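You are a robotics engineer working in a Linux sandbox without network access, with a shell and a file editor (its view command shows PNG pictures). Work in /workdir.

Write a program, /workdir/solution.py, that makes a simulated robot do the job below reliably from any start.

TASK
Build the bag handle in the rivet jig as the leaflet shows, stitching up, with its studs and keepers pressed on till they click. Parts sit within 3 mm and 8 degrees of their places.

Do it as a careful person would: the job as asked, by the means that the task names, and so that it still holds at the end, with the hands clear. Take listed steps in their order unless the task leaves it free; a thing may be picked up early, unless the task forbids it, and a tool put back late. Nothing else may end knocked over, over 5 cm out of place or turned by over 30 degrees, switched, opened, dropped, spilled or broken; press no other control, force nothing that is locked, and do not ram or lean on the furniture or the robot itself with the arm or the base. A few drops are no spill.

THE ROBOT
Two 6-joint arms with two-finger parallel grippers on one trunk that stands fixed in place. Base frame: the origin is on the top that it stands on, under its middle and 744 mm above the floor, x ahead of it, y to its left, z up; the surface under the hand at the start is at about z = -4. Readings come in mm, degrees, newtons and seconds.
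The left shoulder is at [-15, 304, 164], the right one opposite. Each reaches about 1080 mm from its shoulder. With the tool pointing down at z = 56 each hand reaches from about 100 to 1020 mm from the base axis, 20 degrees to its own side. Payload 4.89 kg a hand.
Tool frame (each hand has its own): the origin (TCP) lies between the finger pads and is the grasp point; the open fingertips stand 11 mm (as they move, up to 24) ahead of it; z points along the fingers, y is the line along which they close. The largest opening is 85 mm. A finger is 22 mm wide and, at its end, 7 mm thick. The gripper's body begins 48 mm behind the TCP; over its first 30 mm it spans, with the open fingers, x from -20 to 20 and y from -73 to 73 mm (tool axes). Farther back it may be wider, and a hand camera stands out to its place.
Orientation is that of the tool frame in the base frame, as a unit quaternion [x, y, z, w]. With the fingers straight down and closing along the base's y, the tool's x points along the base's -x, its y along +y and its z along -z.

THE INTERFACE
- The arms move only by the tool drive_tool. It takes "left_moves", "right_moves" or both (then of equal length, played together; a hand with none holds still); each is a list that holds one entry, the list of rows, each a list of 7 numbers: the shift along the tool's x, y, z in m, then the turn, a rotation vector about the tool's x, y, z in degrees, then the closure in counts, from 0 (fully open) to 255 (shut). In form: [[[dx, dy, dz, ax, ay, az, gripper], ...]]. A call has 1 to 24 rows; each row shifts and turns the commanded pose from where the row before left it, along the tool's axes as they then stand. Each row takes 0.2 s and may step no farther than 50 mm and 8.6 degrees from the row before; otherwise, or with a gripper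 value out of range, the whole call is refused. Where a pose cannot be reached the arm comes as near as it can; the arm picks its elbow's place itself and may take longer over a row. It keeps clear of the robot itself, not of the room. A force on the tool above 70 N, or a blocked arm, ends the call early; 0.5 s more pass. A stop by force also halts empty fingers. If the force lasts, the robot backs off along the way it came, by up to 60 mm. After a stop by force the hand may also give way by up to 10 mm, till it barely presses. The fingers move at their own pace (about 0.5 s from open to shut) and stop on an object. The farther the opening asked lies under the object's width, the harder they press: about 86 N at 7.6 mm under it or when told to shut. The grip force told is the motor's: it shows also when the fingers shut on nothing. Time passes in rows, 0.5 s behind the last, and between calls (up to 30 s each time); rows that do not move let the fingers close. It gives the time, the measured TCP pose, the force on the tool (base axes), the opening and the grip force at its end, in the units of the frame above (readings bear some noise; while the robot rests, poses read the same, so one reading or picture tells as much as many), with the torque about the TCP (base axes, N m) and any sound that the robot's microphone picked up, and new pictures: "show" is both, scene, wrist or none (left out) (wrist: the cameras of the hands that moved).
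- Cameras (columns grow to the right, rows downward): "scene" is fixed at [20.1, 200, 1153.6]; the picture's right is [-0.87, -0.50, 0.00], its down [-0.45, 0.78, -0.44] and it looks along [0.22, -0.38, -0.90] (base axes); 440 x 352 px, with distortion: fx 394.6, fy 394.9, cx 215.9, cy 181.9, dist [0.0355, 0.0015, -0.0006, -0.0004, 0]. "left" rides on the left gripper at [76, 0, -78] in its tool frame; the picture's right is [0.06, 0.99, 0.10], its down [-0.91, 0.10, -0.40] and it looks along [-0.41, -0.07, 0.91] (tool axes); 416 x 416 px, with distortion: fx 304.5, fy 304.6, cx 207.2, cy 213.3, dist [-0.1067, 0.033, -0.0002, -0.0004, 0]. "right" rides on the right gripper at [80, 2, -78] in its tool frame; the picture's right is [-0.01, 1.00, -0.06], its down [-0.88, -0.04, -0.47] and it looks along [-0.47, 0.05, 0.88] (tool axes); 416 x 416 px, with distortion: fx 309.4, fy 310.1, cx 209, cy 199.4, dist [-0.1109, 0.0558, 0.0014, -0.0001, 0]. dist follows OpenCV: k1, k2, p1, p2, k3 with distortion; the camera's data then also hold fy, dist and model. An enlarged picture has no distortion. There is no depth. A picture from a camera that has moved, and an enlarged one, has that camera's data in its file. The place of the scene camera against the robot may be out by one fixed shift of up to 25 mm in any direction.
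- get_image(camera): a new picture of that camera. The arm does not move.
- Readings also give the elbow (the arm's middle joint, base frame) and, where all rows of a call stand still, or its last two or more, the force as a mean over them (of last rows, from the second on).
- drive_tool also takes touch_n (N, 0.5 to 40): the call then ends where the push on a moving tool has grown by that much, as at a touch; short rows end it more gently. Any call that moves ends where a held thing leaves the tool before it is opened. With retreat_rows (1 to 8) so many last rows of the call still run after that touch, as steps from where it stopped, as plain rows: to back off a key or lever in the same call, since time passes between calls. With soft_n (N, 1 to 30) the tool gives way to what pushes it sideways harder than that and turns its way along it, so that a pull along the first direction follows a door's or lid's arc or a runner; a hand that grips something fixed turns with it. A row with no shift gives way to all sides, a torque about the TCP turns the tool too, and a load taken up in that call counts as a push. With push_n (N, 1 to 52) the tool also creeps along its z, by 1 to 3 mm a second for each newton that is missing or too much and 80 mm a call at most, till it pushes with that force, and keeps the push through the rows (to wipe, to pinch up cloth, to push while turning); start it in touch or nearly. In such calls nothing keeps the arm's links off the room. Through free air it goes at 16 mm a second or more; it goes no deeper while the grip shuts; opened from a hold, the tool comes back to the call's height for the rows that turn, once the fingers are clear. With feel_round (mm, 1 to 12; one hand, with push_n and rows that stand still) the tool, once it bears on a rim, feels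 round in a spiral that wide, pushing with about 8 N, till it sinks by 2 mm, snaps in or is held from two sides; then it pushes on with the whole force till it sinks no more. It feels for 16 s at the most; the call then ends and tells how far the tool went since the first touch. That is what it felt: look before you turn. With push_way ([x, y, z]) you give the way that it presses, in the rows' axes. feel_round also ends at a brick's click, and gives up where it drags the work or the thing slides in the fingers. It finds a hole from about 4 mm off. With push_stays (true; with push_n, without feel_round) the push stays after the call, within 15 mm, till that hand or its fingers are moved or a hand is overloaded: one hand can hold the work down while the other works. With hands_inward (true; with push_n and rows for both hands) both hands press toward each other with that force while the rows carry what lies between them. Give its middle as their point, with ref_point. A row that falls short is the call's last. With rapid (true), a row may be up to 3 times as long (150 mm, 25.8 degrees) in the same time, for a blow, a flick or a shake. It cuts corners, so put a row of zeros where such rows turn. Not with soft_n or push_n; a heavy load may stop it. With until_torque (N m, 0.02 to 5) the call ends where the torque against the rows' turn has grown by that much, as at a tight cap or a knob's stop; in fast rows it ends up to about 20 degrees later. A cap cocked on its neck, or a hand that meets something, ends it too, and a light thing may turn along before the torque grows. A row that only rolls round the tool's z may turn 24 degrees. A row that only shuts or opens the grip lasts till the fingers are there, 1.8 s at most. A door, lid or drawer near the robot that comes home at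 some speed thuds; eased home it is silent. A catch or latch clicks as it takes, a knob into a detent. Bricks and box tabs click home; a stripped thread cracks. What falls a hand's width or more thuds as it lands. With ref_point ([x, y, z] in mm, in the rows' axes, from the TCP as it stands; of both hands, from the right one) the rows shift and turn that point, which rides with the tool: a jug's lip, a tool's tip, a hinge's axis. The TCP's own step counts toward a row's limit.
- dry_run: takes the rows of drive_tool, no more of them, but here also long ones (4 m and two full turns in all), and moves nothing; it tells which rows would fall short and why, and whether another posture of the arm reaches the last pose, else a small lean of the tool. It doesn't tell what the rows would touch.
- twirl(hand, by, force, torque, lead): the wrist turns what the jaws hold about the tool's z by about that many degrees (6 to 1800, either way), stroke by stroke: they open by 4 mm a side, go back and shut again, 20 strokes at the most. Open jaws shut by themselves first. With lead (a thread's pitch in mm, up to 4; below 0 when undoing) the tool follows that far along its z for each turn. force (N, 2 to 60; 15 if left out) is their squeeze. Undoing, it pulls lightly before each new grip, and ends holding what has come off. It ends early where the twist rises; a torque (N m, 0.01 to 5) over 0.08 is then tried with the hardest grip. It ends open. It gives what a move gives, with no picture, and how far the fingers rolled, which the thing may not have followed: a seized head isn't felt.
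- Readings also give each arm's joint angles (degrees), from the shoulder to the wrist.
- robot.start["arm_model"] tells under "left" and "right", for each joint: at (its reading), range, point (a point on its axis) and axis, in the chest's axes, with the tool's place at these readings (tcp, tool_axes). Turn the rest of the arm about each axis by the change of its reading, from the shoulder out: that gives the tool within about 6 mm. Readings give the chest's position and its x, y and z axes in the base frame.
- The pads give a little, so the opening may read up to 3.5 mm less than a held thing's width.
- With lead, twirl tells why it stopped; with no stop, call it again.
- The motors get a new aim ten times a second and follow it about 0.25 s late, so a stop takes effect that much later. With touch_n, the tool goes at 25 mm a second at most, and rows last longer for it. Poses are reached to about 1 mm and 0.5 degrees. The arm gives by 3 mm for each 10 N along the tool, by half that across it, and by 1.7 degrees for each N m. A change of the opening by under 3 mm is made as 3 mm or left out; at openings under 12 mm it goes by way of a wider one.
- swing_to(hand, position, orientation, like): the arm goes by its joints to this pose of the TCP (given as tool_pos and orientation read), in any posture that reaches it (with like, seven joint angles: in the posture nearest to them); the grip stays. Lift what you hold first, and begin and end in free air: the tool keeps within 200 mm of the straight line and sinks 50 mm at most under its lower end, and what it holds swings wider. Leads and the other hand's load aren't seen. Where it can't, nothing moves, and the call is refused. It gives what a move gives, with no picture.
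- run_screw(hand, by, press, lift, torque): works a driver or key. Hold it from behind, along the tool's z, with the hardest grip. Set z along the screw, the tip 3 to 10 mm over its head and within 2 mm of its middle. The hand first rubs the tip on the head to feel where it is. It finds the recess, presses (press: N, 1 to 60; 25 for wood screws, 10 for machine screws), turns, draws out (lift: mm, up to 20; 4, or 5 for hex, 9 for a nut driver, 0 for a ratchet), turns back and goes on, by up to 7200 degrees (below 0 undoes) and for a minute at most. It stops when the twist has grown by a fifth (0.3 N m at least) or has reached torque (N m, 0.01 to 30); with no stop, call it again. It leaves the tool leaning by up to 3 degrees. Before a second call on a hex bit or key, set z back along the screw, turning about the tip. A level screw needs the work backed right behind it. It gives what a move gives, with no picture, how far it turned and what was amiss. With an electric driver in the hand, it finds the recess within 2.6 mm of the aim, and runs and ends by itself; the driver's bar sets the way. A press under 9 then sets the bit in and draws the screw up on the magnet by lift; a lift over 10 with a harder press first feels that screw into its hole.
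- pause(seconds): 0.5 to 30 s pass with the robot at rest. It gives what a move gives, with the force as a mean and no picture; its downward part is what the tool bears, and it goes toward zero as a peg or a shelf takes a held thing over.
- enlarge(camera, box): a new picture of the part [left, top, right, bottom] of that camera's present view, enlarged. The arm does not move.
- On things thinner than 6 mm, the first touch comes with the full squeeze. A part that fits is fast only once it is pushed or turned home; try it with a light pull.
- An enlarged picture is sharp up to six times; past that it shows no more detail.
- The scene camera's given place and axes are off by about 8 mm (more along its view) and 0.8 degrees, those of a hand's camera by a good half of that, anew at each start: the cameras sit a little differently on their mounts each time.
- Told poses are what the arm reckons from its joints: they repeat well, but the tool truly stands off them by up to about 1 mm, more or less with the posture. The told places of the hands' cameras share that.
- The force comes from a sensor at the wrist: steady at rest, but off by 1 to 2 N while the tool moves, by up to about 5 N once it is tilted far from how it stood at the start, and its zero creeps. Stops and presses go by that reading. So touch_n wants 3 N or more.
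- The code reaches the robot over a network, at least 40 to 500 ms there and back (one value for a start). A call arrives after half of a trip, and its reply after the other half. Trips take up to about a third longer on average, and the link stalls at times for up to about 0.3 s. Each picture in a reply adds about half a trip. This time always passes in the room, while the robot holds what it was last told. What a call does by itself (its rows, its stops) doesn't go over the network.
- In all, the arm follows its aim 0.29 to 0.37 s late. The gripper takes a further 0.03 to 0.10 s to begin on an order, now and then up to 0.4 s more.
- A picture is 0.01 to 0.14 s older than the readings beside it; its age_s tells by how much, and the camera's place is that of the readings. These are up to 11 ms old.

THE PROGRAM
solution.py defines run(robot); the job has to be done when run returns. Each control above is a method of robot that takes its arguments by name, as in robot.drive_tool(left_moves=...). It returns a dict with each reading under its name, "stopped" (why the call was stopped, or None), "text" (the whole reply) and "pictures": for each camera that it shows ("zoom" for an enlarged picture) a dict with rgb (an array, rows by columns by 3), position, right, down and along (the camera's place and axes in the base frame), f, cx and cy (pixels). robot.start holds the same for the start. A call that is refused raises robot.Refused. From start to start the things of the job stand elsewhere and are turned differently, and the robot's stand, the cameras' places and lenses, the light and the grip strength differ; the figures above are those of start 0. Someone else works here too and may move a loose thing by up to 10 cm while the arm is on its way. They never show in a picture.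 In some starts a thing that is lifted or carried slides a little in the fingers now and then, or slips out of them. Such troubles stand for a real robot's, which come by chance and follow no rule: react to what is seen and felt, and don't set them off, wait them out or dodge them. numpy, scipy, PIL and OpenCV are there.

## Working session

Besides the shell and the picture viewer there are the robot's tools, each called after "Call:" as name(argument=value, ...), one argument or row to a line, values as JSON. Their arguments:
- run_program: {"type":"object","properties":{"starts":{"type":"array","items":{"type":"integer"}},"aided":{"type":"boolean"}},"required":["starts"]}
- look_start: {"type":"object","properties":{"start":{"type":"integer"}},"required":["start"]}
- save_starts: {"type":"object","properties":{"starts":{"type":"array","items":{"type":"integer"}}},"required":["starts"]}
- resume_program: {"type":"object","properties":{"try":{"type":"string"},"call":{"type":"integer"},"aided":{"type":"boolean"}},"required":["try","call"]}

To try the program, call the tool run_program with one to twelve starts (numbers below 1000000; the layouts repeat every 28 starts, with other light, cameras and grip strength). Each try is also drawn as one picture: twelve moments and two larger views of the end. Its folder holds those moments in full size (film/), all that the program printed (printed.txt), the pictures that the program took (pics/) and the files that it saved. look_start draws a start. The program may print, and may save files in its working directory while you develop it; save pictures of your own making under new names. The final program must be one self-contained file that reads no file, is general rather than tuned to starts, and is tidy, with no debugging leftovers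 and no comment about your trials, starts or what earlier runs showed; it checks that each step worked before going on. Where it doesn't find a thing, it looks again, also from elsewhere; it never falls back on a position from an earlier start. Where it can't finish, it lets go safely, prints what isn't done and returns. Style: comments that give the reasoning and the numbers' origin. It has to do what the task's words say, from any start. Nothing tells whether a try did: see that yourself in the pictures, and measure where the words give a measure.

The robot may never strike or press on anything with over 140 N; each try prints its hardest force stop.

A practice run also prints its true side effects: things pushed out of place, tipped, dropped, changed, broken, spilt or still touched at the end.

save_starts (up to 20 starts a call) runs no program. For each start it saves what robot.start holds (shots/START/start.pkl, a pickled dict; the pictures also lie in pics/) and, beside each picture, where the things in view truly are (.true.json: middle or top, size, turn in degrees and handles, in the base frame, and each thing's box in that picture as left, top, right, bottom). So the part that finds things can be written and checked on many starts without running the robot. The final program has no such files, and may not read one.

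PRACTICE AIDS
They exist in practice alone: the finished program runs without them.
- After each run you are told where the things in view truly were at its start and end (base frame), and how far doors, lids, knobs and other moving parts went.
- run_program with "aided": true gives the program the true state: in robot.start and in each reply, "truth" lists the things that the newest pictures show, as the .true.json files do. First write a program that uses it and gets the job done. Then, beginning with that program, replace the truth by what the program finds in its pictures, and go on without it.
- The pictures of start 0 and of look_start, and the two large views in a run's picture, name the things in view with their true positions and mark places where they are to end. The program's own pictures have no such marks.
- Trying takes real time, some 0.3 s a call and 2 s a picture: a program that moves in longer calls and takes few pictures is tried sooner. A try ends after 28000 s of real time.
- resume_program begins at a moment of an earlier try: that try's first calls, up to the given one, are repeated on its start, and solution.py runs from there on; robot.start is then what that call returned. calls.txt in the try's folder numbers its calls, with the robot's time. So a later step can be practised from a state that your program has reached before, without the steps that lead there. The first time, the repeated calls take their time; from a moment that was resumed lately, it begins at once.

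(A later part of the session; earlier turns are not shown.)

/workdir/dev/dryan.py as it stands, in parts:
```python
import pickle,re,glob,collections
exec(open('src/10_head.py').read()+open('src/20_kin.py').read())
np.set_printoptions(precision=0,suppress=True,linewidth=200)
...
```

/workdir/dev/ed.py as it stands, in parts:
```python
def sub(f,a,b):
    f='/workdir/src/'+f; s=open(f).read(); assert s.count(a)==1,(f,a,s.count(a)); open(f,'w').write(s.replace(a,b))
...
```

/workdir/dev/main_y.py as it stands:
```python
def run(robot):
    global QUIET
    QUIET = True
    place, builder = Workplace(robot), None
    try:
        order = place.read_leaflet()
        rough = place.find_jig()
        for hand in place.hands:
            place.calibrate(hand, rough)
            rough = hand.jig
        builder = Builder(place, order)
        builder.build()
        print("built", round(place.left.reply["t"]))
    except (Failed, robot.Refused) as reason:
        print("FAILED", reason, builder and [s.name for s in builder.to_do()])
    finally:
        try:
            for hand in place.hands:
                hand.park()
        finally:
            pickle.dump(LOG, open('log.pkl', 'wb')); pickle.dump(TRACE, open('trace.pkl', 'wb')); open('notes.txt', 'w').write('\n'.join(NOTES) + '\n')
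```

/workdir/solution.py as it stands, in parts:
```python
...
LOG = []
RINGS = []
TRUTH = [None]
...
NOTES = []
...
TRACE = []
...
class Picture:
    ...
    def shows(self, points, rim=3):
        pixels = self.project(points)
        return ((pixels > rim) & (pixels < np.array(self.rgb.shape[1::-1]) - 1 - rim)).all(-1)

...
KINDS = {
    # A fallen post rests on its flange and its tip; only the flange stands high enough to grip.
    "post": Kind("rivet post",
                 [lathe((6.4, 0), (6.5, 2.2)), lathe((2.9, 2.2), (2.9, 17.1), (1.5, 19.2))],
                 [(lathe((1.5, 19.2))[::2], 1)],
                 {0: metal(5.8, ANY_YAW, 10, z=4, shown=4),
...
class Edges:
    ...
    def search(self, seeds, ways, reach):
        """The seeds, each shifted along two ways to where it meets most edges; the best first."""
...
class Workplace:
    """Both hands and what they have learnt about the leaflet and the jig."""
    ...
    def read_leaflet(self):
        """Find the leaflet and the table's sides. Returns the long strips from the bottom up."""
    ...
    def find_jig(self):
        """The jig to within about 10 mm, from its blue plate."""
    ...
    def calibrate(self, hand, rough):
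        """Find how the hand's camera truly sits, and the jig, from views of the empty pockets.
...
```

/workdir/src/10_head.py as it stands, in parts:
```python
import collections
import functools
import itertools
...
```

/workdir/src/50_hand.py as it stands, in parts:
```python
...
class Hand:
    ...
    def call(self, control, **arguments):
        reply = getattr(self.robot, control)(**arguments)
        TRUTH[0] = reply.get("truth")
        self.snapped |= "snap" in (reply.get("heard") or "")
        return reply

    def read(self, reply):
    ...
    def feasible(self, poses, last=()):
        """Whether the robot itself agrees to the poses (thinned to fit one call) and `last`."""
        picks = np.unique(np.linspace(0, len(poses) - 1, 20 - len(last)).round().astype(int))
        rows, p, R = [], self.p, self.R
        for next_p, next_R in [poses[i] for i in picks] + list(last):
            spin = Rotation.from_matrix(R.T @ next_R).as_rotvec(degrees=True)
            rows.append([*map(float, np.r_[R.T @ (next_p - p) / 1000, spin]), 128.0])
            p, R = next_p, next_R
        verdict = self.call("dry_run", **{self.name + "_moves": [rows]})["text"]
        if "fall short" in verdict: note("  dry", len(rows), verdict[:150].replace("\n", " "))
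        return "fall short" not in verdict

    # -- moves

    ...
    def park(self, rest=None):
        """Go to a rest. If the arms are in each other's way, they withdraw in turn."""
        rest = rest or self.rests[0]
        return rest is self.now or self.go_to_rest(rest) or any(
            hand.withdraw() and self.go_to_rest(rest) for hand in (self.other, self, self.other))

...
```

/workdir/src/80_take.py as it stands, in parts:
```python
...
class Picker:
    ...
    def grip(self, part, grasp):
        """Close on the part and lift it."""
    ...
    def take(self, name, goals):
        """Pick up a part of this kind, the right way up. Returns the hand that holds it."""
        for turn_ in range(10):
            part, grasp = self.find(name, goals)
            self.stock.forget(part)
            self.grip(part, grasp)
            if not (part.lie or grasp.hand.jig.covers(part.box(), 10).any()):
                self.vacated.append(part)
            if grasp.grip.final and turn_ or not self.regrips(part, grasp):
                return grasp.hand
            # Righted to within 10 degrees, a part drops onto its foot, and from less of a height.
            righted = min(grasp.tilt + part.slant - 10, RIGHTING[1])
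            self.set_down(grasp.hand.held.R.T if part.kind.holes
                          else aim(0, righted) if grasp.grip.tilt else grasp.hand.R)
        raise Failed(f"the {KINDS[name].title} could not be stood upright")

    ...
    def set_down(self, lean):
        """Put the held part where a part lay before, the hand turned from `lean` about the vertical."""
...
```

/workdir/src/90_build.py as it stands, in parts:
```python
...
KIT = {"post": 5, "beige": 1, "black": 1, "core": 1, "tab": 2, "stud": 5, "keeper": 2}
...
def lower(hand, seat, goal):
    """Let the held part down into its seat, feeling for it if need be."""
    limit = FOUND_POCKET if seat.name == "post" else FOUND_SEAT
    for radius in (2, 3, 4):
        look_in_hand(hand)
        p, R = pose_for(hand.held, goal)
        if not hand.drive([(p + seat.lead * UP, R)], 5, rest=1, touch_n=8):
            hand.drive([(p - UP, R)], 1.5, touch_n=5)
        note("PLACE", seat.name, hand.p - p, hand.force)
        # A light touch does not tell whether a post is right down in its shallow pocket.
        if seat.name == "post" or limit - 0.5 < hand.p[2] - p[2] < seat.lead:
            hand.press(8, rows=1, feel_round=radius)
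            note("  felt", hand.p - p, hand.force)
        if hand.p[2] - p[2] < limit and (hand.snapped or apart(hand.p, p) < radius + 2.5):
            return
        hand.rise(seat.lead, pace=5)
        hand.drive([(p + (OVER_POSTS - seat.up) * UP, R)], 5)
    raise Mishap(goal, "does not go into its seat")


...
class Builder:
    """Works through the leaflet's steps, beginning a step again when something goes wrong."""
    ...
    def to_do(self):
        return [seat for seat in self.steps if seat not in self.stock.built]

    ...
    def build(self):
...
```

Call:
resume_program(
  try="040_start202",
  call=621,
)

```text
start 202: the program ran to its end; ended at 993 s after 12 calls; force stops 0; side effects: none; picture: runs/042_start202/film.png
truly, at the start (base frame, mm): beige lining strip middle [315.0, 396.0, 19.0], turned -8.0 degrees; red core strip middle [324.0, 515.0, 19.0], turned 178.0 degrees; stitched black top strip middle [318.0, 451.0, 19.0], turned -13.0 degrees; brown ring tab middle [52.0, -121.0, 18.0], turned -146.0 degrees; brown ring tab middle [113.0, -147.0, 18.0], turned -131.0 degrees; brass rivet post middle [421.0, 249.0, 8.0], turned 37.0 degrees; brass rivet post middle [441.0, 212.0, 8.0], turned 33.0 degrees; brass keeper middle [178.0, -178.0, 4.0], turned 163.0 degrees; brass keeper middle [368.0, 84.0, 4.0], turned -3.0 degrees; silver dome stud middle [138.0, 95.0, 5.0], turned -173.0 degrees; silver dome stud middle [227.0, -222.0, 5.0], turned 169.0 degrees; silver dome stud middle [387.0, -44.0, 5.0], turned -75.0 degrees; silver dome stud middle [328.0, -155.0, 5.0], turned -116.0 degrees; leaflet middle [568.0, -12.0, 131.0], turned -102.0 degrees; leather rest middle [319.0, 452.0, 8.0], turned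 -93.0 degrees
truly, at the end (base frame, mm): beige lining strip middle [267.0, 106.0, 21.0], turned -101.0 degrees; stitched black top strip middle [267.0, 106.0, 28.0], turned 79.0 degrees; brown ring tab middle [240.0, -27.0, 25.0], turned -101.0 degrees; brown ring tab middle [293.0, 238.0, 25.0], turned 79.0 degrees; brass keeper middle [283.0, 189.0, 28.0], turned -101.0 degrees; brass keeper middle [250.0, 23.0, 27.0], turned 78.0 degrees; silver dome stud middle [277.0, 158.0, 37.0], turned -179.0 degrees; silver dome stud middle [257.0, 54.0, 37.0], turned 112.0 degrees; silver dome stud middle [290.0, 220.0, 37.0], turned 39.0 degrees; silver dome stud middle [267.0, 106.0, 37.0], turned -96.0 degrees; leather rest middle [319.0, 452.0, 8.0], turned -93.0 degrees; leaflet middle [568.0, -12.0, 131.0], turned -102.0 degrees; tab rest middle [94.0, -127.0, 8.0], turned -131.0 degrees
[285.4 195.   30.2] [-2.8 -6.8 51.4] 30.3
  press 12 [284.8 194.3  30.4] [ 0.5  1.6 12.4]
  press 22 [284.9 194.3  30.3] [-0.7 -0.7 21.6]
  press 32 [285.1 194.6  30.2] [-1.8 -3.1 30.8]
  press 42 [285.3 195.   30.2] [-1.5 -3.6 42.2]
  press 50 [285.4 195.1  30.1] [-2.4 -5.6 49. ]
  press 60 [285.5 195.2  30. ] [-3.9 -9.1 60.9]
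  eased [284.3 193.6  30.5] [1.4 0.2 6.2]
True
[284.3 193.7  30.5] [-0.1 -0.1 -1.1]
[283.9 195.4  51.2] [ 0.4  0.1 -1.3]
```

```bash
cd /workdir && python3 - <<'E'
exec(open('dev/ed.py').read())
sub('90_build.py','''        if seat.name == "post" or limit - 0.5 < hand.p[2] - p[2] < seat.lead:
''','''        short = hand.p[2] - p[2]
        if short < seat.lead and (seat.name == "post" or short > limit - 0.5):
''')
sub('50_hand.py','''        verdict = self.call("dry_run", **{self.name + "_moves": [rows]})["text"]
''','''        try:
            verdict = self.call("dry_run", **{self.name + "_moves": [rows]})["text"]
        except self.robot.Refused:  # a way too long to be checked
            return False
''')
sub('80_take.py','for turn_ in range(10):','for regrips in range(10):')
sub('80_take.py','if grasp.grip.final and turn_ or not','if grasp.grip.final and regrips or not')
sub('10_head.py','import collections\n','''"""Build the bag handle in the rivet jig, as the leaflet shows.

The leaflet tells which long strip goes underneath. Both hand cameras are then calibrated on the
jig's empty pockets, because the holes leave less than a millimetre of play and the told camera
places are several millimetres off. Each part is spotted from afar, measured in a close-up just
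before it is gripped and again in the fingers, and let down by touch. Posts and leather count as
fitted once a picture shows them in their seats, studs and keepers once they are heard to click.
A part that was moved, fell or lies the wrong way up is looked for, righted and fitted anew.

Lengths are in mm, angles in degrees and forces in newtons; poses (p, R) are in the base frame.
"""
import collections
import contextlib
''')
open('src/95_run.py','w').write('''def run(robot):
    place, builder = Workplace(robot), None
    try:
        order = place.read_leaflet()
        jig = place.find_jig()
        for hand in place.hands:
            place.calibrate(hand, jig)
            jig = hand.jig
        builder = Builder(place, order)
        builder.build()
        print("The handle is built; all studs and keepers have clicked.")
    except (Failed, robot.Refused) as reason:
        missing = collections.Counter(seat.name for seat in builder.to_do()) if builder else KIT
        listed = ", ".join(f"{count} x {KINDS[name].title}" for name, count in missing.items())
        print(f"The handle is not finished: {reason}. Still to be fitted: {listed}.")
    for hand in place.hands:
        with contextlib.suppress(Mishap, robot.Refused):
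            if hand.held:
                builder.picker.set_down(hand.held.R.T)
    for hand in place.hands:
        with contextlib.suppress(robot.Refused):
            hand.park()


''')
open('dev/main_y.py','w').write('''_run = run
def run(robot):
    global QUIET
    QUIET = True
    try:
        _run(robot)
    finally:
        pickle.dump(LOG, open('log.pkl', 'wb')); pickle.dump(TRACE, open('trace.pkl', 'wb')); open('notes.txt', 'w').write('\\n'.join(NOTES) + '\\n')
''')
open('dev/final.py','w').write('''import ast,glob,re
s=''.join(open(f).read() for f in sorted(glob.glob('/workdir/src/*.py')) if 'debug' not in f)
lines=[l for l in s.split('\\n') if not re.match(r'\\s*((if .*: )?note\\(|odd\\(|LOG\\[|RINGS\\.|TRUTH\\[|first = found.trust)',l)]
s='\\n'.join(lines)
for n in ast.walk(ast.parse(s)):
    if isinstance(n,ast.Call) and getattr(n.func,'id','')=='keep':
        l=lines[n.lineno-1]; a=n.args[1]
        lines[n.lineno-1]=l[:n.col_offset]+l[a.col_offset:a.end_col_offset]+l[n.end_col_offset:]
s='\\n'.join(lines).rstrip()+'\\n'
assert not re.search(r'\\b(note|keep|odd)\\(|LOG|RINGS|TRUTH|QUIET',s)
compile(s,'s','exec'); open('/workdir/solution.py','w').write(s)
for i,l in enumerate(s.split('\\n'),1):
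    if len(l)>100: print(i,len(l),l.strip()[:60])
print(s.count('\\n'),'lines')
''')
E
python3 dev/final.py; dev/mk.sh dev/main_y.py; df -h /workdir | tail -1; du -sh runs
```

```text
/dev/vda        252G  8.3G   73G  11% /
6.8G	runsTraceback (most recent call last):
  File "/workdir/dev/final.py", line 5, in <module>
    for n in ast.walk(ast.parse(s)):
                      ~~~~~~~~~^^^
    return compile(source, filename, mode, flags,
                   _feature_version=feature_version, optimize=optimize)
  File "<unknown>", line 1147
    if stopped:  # back along the way that is known to be free
    ^^
IndentationError: expected an indented block after 'if' statement on line 1146
```

Call:
run_program(
  starts=[205,206,207,208,209,210,211,212],
)

```text
start 205: the program ran to its end; ended at 1045 s after 597 calls; force stops 2, the hardest at 70 N; side effects: none; picture: runs/043_start205/film.png
truly, at the start (base frame, mm): beige lining strip middle [488.0, 324.0, 11.0], turned -176.0 degrees; red core strip middle [484.0, 394.0, 11.0], turned 8.0 degrees; stitched black top strip middle [484.0, 268.0, 11.0], turned -180.0 degrees; brown ring tab middle [93.0, -138.0, 10.0], turned -135.0 degrees; brown ring tab middle [137.0, -181.0, 10.0], turned -135.0 degrees; brass rivet post middle [331.0, -48.0, 1.0], turned -176.0 degrees; brass rivet post middle [378.0, -208.0, 1.0], turned -129.0 degrees; brass rivet post middle [255.0, -309.0, 1.0], turned 37.0 degrees; brass rivet post middle [70.0, -275.0, 1.0], turned 56.0 degrees; brass rivet post middle [300.0, -373.0, 1.0], turned -107.0 degrees; brass keeper middle [291.0, -254.0, -3.0], turned 48.0 degrees; brass keeper middle [233.0, 85.0, -3.0], turned 11.0 degrees; silver dome stud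 middle [404.0, 123.0, -2.0], turned 9.0 degrees; silver dome stud middle [279.0, -194.0, -2.0], turned 52.0 degrees; silver dome stud middle [453.0, 47.0, -2.0], turned 176.0 degrees; silver dome stud middle [411.0, -279.0, -2.0], turned 8.0 degrees
truly, at the end (base frame, mm): beige lining strip middle [282.0, 36.0, 16.0], turned 78.0 degrees; red core strip middle [282.0, 36.0, 20.0], turned -103.0 degrees; stitched black top strip middle [282.0, 36.0, 24.0], turned -102.0 degrees; brown ring tab middle [315.0, 183.0, 20.0], turned 78.0 degrees; brown ring tab middle [250.0, -110.0, 20.0], turned -102.0 degrees; brass keeper middle [262.0, -55.0, 22.0], turned 78.0 degrees; brass keeper middle [302.0, 128.0, 22.0], turned -102.0 degrees; silver dome stud middle [255.0, -89.0, 33.0], turned 13.0 degrees; silver dome stud middle [310.0, 162.0, 33.0], turned -37.0 degrees; silver dome stud middle [295.0, 93.0, 33.0], turned 68.0 degrees; silver dome stud middle [270.0, -21.0, 33.0], turned 134.0 degrees; silver dome stud middle [282.0, 36.0, 33.0], turned 18.0 degrees; leather rest middle [487.0, 328.0, 0.0], turned -90.0 degrees
Trying again: the dome stud slipped out of the fingers.
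The handle is built; all studs and keepers have clicked.

start 206: the program ran to its end; ended at 837 s after 553 calls; force stops 0; side effects: none; picture: runs/043_start206/film.png
truly, at the start (base frame, mm): beige lining strip middle [310.0, 463.0, 12.0], turned -172.0 degrees; red core strip middle [302.0, 521.0, 12.0], turned 0.0 degrees; stitched black top strip middle [307.0, 398.0, 12.0], turned 3.0 degrees; brass rivet post middle [437.0, -323.0, 2.0], turned 123.0 degrees; brass rivet post middle [427.0, -182.0, 2.0], turned -105.0 degrees; brass rivet post middle [368.0, -99.0, 2.0], turned 115.0 degrees; brass keeper middle [413.0, 142.0, -1.0], turned -77.0 degrees; silver dome stud middle [381.0, -67.0, 0.0], turned 93.0 degrees; silver dome stud middle [535.0, -240.0, 0.0], turned 63.0 degrees; silver dome stud middle [405.0, 74.0, 0.0], turned 103.0 degrees; leaflet middle [609.0, 124.0, 132.0], turned -81.0 degrees
truly, at the end (base frame, mm): red core strip middle [279.0, 113.0, 19.0], turned -87.0 degrees; stitched black top strip middle [279.0, 113.0, 22.0], turned -87.0 degrees; brown ring tab middle [272.0, 242.0, 19.0], turned 93.0 degrees; brass keeper middle [274.0, 194.0, 21.0], turned -86.0 degrees; silver dome stud middle [277.0, 164.0, 30.0], turned 156.0 degrees; silver dome stud middle [273.0, 224.0, 30.0], turned 176.0 degrees; leather rest middle [306.0, 462.0, 2.0], turned -86.0 degrees; leaflet middle [609.0, 124.0, 132.0], turned -81.0 degrees
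The handle is built; all studs and keepers have clicked.

start 207: the program ran to its end; ended at 755 s after 499 calls; force stops 0; side effects: none; picture: runs/043_start207/film.png
truly, at the start (base frame, mm): beige lining strip middle [244.0, 264.0, 15.0], turned 163.0 degrees; red core strip middle [291.0, 384.0, 15.0], turned 139.0 degrees; stitched black top strip middle [267.0, 321.0, 15.0], turned -22.0 degrees; brown ring tab middle [249.0, -433.0, 16.0], turned -94.0 degrees; brass rivet post middle [359.0, -242.0, 6.0], turned -162.0 degrees; brass rivet post middle [343.0, -120.0, 6.0], turned 164.0 degrees; brass rivet post middle [424.0, -112.0, 6.0], turned 51.0 degrees; brass rivet post middle [177.0, -13.0, 6.0], turned -125.0 degrees; brass keeper middle [380.0, -322.0, 2.0], turned 71.0 degrees; brass keeper middle [443.0, -451.0, 2.0], turned 151.0 degrees; silver dome stud middle [370.0, -163.0, 3.0], turned -95.0 degrees; silver dome stud middle [342.0, -38.0, 3.0], turned -76.0 degrees; silver dome stud middle [354.0, -398.0, 3.0], turned -145.0 degrees; silver dome stud middle [197.0, -318.0, 3.0], turned 68.0 degrees; silver dome stud middle [204.0, -34.0, 3.0], turned -172.0 degrees; leaflet middle [613.0, -159.0, 135.0], turned -103.0 degrees
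truly, at the end (base frame, mm): beige lining strip middle [273.0, -63.0, 21.0], turned 86.0 degrees; red core strip middle [273.0, -65.0, 25.0], turned 86.0 degrees; stitched black top strip middle [266.0, 321.0, 15.0], turned -26.0 degrees; brown ring tab middle [212.0, -430.0, 8.0], turned -109.0 degrees; brown ring tab middle [247.0, -431.0, 16.0], turned -104.0 degrees; brass rivet post middle [265.0, -190.0, 26.0], turned -59.0 degrees; brass keeper middle [380.0, -322.0, 2.0], turned 71.0 degrees; brass keeper middle [443.0, -451.0, 2.0], turned 151.0 degrees; silver dome stud middle [370.0, -163.0, 3.0], turned -95.0 degrees; silver dome stud middle [342.0, -38.0, 3.0], turned -76.0 degrees; silver dome stud middle [354.0, -398.0, 3.0], turned -145.0 degrees; silver dome stud middle [197.0, -318.0, 3.0], turned 68.0 degrees; leather rest middle [267.0, 321.0, 5.0], turned -112.0 degrees; tab rest middle [215.0, -421.0, 5.0], turned -94.0 degrees; leaflet middle [613.0, -159.0, 135.0], turned -103.0 degrees
Trying again: the beige strip was not gripped as planned.
Trying again: the core strip slipped out of the fingers.
Trying again: the ring tab slipped out of the fingers.
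The handle is not finished: the ring tab could not be stood upright. Still to be fitted: 2 x ring tab, 1 x stitched strip, 5 x dome stud, 2 x keeper.

start 208: the program ran to its end; ended at 2421 s after 1242 calls; force stops 0; side effects: none; picture: runs/043_start208/film.png
truly, at the start (base frame, mm): beige lining strip middle [212.0, 215.0, 12.0], turned 30.0 degrees; red core strip middle [134.0, 301.0, 12.0], turned -148.0 degrees; stitched black top strip middle [168.0, 259.0, 12.0], turned 31.0 degrees; brown ring tab middle [276.0, -442.0, 11.0], turned -107.0 degrees; brown ring tab middle [335.0, -427.0, 11.0], turned -75.0 degrees; brass rivet post middle [618.0, -341.0, 1.0], turned -107.0 degrees; brass rivet post middle [432.0, 68.0, 1.0], turned 92.0 degrees; brass rivet post middle [430.0, -396.0, 1.0], turned 163.0 degrees; brass rivet post middle [368.0, -157.0, 1.0], turned -130.0 degrees; brass keeper middle [284.0, -537.0, -3.0], turned 76.0 degrees; brass keeper middle [503.0, -315.0, -3.0], turned 21.0 degrees; silver dome stud middle [466.0, -318.0, -2.0], turned 58.0 degrees; silver dome stud middle [397.0, -545.0, -2.0], turned 9.0 degrees; silver dome stud middle [539.0, -357.0, -2.0], turned 34.0 degrees; silver dome stud middle [406.0, -431.0, -2.0], turned -30.0 degrees; leaflet middle [602.0, 25.0, 122.0], turned -81.0 degrees
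truly, at the end (base frame, mm): beige lining strip middle [264.0, -93.0, 14.0], turned -76.0 degrees; red core strip middle [264.0, -93.0, 18.0], turned 104.0 degrees; stitched black top strip middle [265.0, -94.0, 21.0], turned 104.0 degrees; brown ring tab middle [297.0, -225.0, 18.0], turned -82.0 degrees; brass keeper middle [284.0, -537.0, -3.0], turned 76.0 degrees; brass keeper middle [503.0, -315.0, -3.0], turned 21.0 degrees; silver dome stud middle [432.0, 62.0, -1.0], turned -100.0 degrees; silver dome stud middle [277.0, -145.0, 29.0], turned 4.0 degrees; silver dome stud middle [264.0, -94.0, 29.0], turned 104.0 degrees; silver dome stud middle [251.0, -43.0, 29.0], turned 57.0 degrees; silver dome stud middle [293.0, -205.0, 29.0], turned -6.0 degrees; tab rest middle [310.0, -434.0, 0.0], turned -75.0 degrees
Trying again: the rivet post was not gripped as planned.
Trying again: the rivet post was not gripped as planned.
Trying again: the rivet post was not gripped as planned.
Trying again: the rivet post was not gripped as planned.
Trying again: the rivet post slipped out of the fingers.
Trying again: the rivet post was not gripped as planned.
Trying again: the rivet post slipped out of the fingers.
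Trying again: the rivet post was not gripped as planned.
Trying again: the rivet post was not gripped as planned.
Trying again: the rivet post was not gripped as planned.
Trying again: the rivet post was not gripped as planned.
Trying again: the rivet post was not gripped as planned.
Trying again: the rivet post slipped out of the fingers.
Trying again: the rivet post was not gripped as planned.
Trying again: the rivet post was not gripped as planned.
Trying again: the rivet post was not gripped as planned.
Trying again: the rivet post was not gripped as planned.
Trying again: the beige strip slipped out of the fingers.
Trying again: the dome stud slipped out of the fingers.
Trying again: the dome stud slipped out of the fingers.
Trying again: the dome stud slipped out of the fingers.
Trying again: the dome stud was not gripped as planned.
Trying again: the dome stud did not click on.
Trying again: the dome stud was not gripped as planned.
Trying again: the dome stud could not be got between the fingers.
Trying again: the dome stud could not be got between the fingers.
Trying again: the dome stud could not be got between the fingers.
Trying again: the dome stud could not be got between the fingers.
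Trying again: the dome stud could not be got between the fingers.
Trying again: the dome stud could not be got between the fingers.
Trying again: the dome stud could not be got between the fingers.
Trying again: the dome stud could not be got between the fingers.
Trying again: the dome stud could not be got between the fingers.
Trying again: the dome stud could not be got between the fingers.
Trying again: the dome stud could not be got between the fingers.
Trying again: the dome stud could not be got between the fingers.
The handle is not finished: the dome stud could not be got between the fingers. Still to be fitted: 1 x dome stud, 2 x keeper.

start 209: the program ran to its end; ended at 905 s after 580 calls; force stops 0; side effects: none; picture: runs/043_start209/film.png
truly, at the start (base frame, mm): stitched black top strip middle [354.0, 342.0, 16.0], turned 25.0 degrees; red core strip middle [323.0, 394.0, 16.0], turned 22.0 degrees; beige lining strip middle [387.0, 289.0, 16.0], turned -165.0 degrees; brown ring tab middle [241.0, -317.0, 16.0], turned -83.0 degrees; brown ring tab middle [303.0, -325.0, 16.0], turned -98.0 degrees; brass rivet post middle [458.0, -362.0, 6.0], turned -72.0 degrees; brass keeper middle [550.0, -408.0, 2.0], turned 115.0 degrees; brass keeper middle [376.0, -215.0, 2.0], turned 11.0 degrees; silver dome stud middle [476.0, -170.0, 3.0], turned -115.0 degrees; silver dome stud middle [347.0, 85.0, 3.0], turned -96.0 degrees; silver dome stud middle [359.0, -375.0, 3.0], turned 38.0 degrees; leaflet middle [614.0, -11.0, 130.0], turned -90.0 degrees
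truly, at the end (base frame, mm): stitched black top strip middle [251.0, -7.0, 19.0], turned -88.0 degrees; beige lining strip middle [251.0, -7.0, 26.0], turned 92.0 degrees; brown ring tab middle [247.0, 125.0, 22.0], turned 92.0 degrees; brown ring tab middle [257.0, -139.0, 22.0], turned -88.0 degrees; brass rivet post middle [253.0, -59.0, 24.0], turned -31.0 degrees; brass rivet post middle [250.0, 45.0, 24.0], turned -99.0 degrees; brass rivet post middle [256.0, -120.0, 24.0], turned 39.0 degrees; brass keeper middle [254.0, -89.0, 24.0], turned -88.0 degrees; brass keeper middle [248.0, 76.0, 24.0], turned 93.0 degrees; silver dome stud middle [250.0, 45.0, 34.0], turned -44.0 degrees; silver dome stud middle [247.0, 106.0, 34.0], turned 70.0 degrees; leather rest middle [354.0, 344.0, 6.0], turned -58.0 degrees; tab rest middle [275.0, -310.0, 5.0], turned -83.0 degrees
Trying again: the rivet post was not gripped as planned.
The handle is built; all studs and keepers have clicked.

start 210: the program ran to its end; ended at 828 s after 508 calls; force stops 1, the hardest at 70 N; side effects: none; picture: runs/043_start210/film.png
truly, at the start (base frame, mm): stitched black top strip middle [272.0, 288.0, 16.0], turned -180.0 degrees; red core strip middle [273.0, 406.0, 16.0], turned 12.0 degrees; beige lining strip middle [272.0, 344.0, 16.0], turned -175.0 degrees; brown ring tab middle [401.0, -244.0, 17.0], turned -70.0 degrees; brown ring tab middle [456.0, -223.0, 17.0], turned -70.0 degrees; brass rivet post middle [268.0, -375.0, 7.0], turned -141.0 degrees; brass rivet post middle [426.0, 23.0, 7.0], turned 106.0 degrees; brass rivet post middle [319.0, -293.0, 7.0], turned 151.0 degrees; brass rivet post middle [389.0, -330.0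, 7.0], turned -142.0 degrees; brass rivet post middle [547.0, -166.0, 7.0], turned -160.0 degrees; brass keeper middle [225.0, -326.0, 3.0], turned 70.0 degrees; brass keeper middle [382.0, -83.0, 3.0], turned -124.0 degrees; silver dome stud middle [360.0, 39.0, 4.0], turned -109.0 degrees; silver dome stud middle [357.0, -480.0, 4.0], turned -89.0 degrees; silver dome stud middle [434.0, 80.0, 4.0], turned -13.0 degrees; silver dome stud middle [340.0, 15.0, 4.0], turned -127.0 degrees
truly, at the end (base frame, mm): beige lining strip middle [275.0, 1.0, 29.0], turned 104.0 degrees; brown ring tab middle [310.0, -142.0, 26.0], turned -76.0 degrees; brown ring tab middle [239.0, 145.0, 26.0], turned 104.0 degrees; brass rivet post middle [274.0, 1.0, 27.0], turned -110.0 degrees; brass rivet post middle [305.0, -122.0, 27.0], turned 172.0 degrees; brass rivet post middle [261.0, 58.0, 27.0], turned -144.0 degrees; brass rivet post middle [288.0, -55.0, 27.0], turned -75.0 degrees; brass rivet post middle [244.0, 124.0, 27.0], turned 178.0 degrees; brass keeper middle [253.0, 91.0, 28.0], turned 104.0 degrees; brass keeper middle [296.0, -89.0, 28.0], turned -76.0 degrees; silver dome stud middle [261.0, 58.0, 38.0], turned -99.0 degrees; silver dome stud middle [274.0, 1.0, 38.0], turned -10.0 degrees; silver dome stud middle [288.0, -55.0, 38.0], turned -70.0 degrees; silver dome stud middle [305.0, -122.0, 38.0], turned -152.0 degrees; leather rest middle [271.0, 343.0, 5.0], turned -90.0 degrees; tab rest middle [427.0, -231.0, 6.0], turned -70.0 degrees
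The handle is built; all studs and keepers have clicked.

start 211: the program ran to its end; ended at 1121 s after 608 calls; force stops 0; side effects: none; picture: runs/043_start211/film.png
truly, at the start (base frame, mm): stitched black top strip middle [300.0, 418.0, 14.0], turned -180.0 degrees; red core strip middle [288.0, 472.0, 14.0], turned -176.0 degrees; beige lining strip middle [316.0, 362.0, 14.0], turned 0.0 degrees; brown ring tab middle [215.0, -207.0, 14.0], turned -88.0 degrees; brown ring tab middle [281.0, -219.0, 14.0], turned -100.0 degrees; brass rivet post middle [364.0, 22.0, 4.0], turned 138.0 degrees; brass rivet post middle [352.0, -117.0, 4.0], turned 154.0 degrees; brass rivet post middle [475.0, -226.0, 4.0], turned 158.0 degrees; brass keeper middle [326.0, -297.0, 0.0], turned 112.0 degrees; brass keeper middle [143.0, -239.0, 0.0], turned -59.0 degrees; silver dome stud middle [441.0, -355.0, 1.0], turned 163.0 degrees; leaflet middle [552.0, 117.0, 134.0], turned -79.0 degrees; tab rest middle [246.0, -203.0, 3.0], turned -88.0 degrees
truly, at the end (base frame, mm): beige lining strip middle [203.0, 87.0, 26.0], turned 105.0 degrees; brown ring tab middle [166.0, 230.0, 23.0], turned 105.0 degrees; brown ring tab middle [240.0, -53.0, 23.0], turned -75.0 degrees; brass rivet post middle [171.0, 209.0, 24.0], turned 114.0 degrees; brass rivet post middle [203.0, 88.0, 24.0], turned 16.0 degrees; brass rivet post middle [188.0, 143.0, 24.0], turned -109.0 degrees; brass rivet post middle [234.0, -33.0, 24.0], turned -87.0 degrees; brass keeper middle [180.0, 175.0, 25.0], turned 105.0 degrees; brass keeper middle [226.0, -1.0, 25.0], turned -76.0 degrees; silver dome stud middle [188.0, 143.0, 35.0], turned -152.0 degrees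; silver dome stud middle [217.0, 32.0, 35.0], turned 172.0 degrees; silver dome stud middle [171.0, 209.0, 35.0], turned -21.0 degrees; silver dome stud middle [234.0, -33.0, 35.0], turned 113.0 degrees; leather rest middle [301.0, 417.0, 3.0], turned -73.0 degrees; tab rest middle [251.0, -204.0, 3.0], turned -89.0 degrees; leaflet middle [552.0, 117.0, 134.0], turned -79.0 degrees
Trying again: the rivet post is not seen in its seat.
The handle is built; all studs and keepers have clicked.

start 212: the program ran to its end; ended at 1013 s after 630 calls; force stops 0; side effects: none; picture: runs/043_start212/film.png
truly, at the start (base frame, mm): beige lining strip middle [266.0, 231.0, 19.0], turned -161.0 degrees; red core strip middle [240.0, 359.0, 19.0], turned 1.0 degrees; stitched black top strip middle [257.0, 290.0, 19.0], turned 11.0 degrees; brown ring tab middle [267.0, -406.0, 18.0], turned -93.0 degrees; brown ring tab middle [326.0, -423.0, 18.0], turned -93.0 degrees; brass rivet post middle [362.0, -321.0, 9.0], turned -165.0 degrees; brass rivet post middle [387.0, -510.0, 9.0], turned 120.0 degrees; brass rivet post middle [233.0, -498.0, 9.0], turned -114.0 degrees; brass keeper middle [372.0, -264.0, 5.0], turned 15.0 degrees; brass keeper middle [422.0, -15.0, 5.0], turned 28.0 degrees; silver dome stud middle [431.0, -130.0, 6.0], turned -167.0 degrees; silver dome stud middle [424.0, -299.0, 6.0], turned -152.0 degrees; silver dome stud middle [617.0, -414.0, 6.0], turned 15.0 degrees; silver dome stud middle [456.0, -175.0, 6.0], turned 34.0 degrees; silver dome stud middle [428.0, -406.0, 6.0], turned -6.0 degrees; leaflet middle [610.0, -5.0, 134.0], turned -82.0 degrees
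truly, at the end (base frame, mm): beige lining strip middle [290.0, -81.0, 24.0], turned 99.0 degrees; red core strip middle [290.0, -81.0, 28.0], turned -81.0 degrees; stitched black top strip middle [290.0, -81.0, 31.0], turned 99.0 degrees; brown ring tab middle [268.0, 63.0, 28.0], turned 98.0 degrees; brown ring tab middle [312.0, -225.0, 28.0], turned -81.0 degrees; brass rivet post middle [310.0, -204.0, 29.0], turned -41.0 degrees; brass rivet post middle [271.0, 42.0, 29.0], turned -147.0 degrees; brass rivet post middle [291.0, -81.0, 29.0], turned -138.0 degrees; brass keeper middle [276.0, 9.0, 30.0], turned 99.0 degrees; brass keeper middle [304.0, -171.0, 30.0], turned 99.0 degrees; silver dome stud middle [282.0, -25.0, 40.0], turned -148.0 degrees; silver dome stud middle [299.0, -138.0, 40.0], turned -107.0 degrees; silver dome stud middle [271.0, 42.0, 40.0], turned 53.0 degrees; silver dome stud middle [310.0, -204.0, 40.0], turned -37.0 degrees; silver dome stud middle [291.0, -81.0, 40.0], turned 39.0 degrees; tab rest middle [298.0, -405.0, 8.0], turned -93.0 degrees
Trying again: the keeper slipped out of the fingers.
Trying again: the keeper slipped out of the fingers.
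The handle is built; all studs and keepers have clicked.
```

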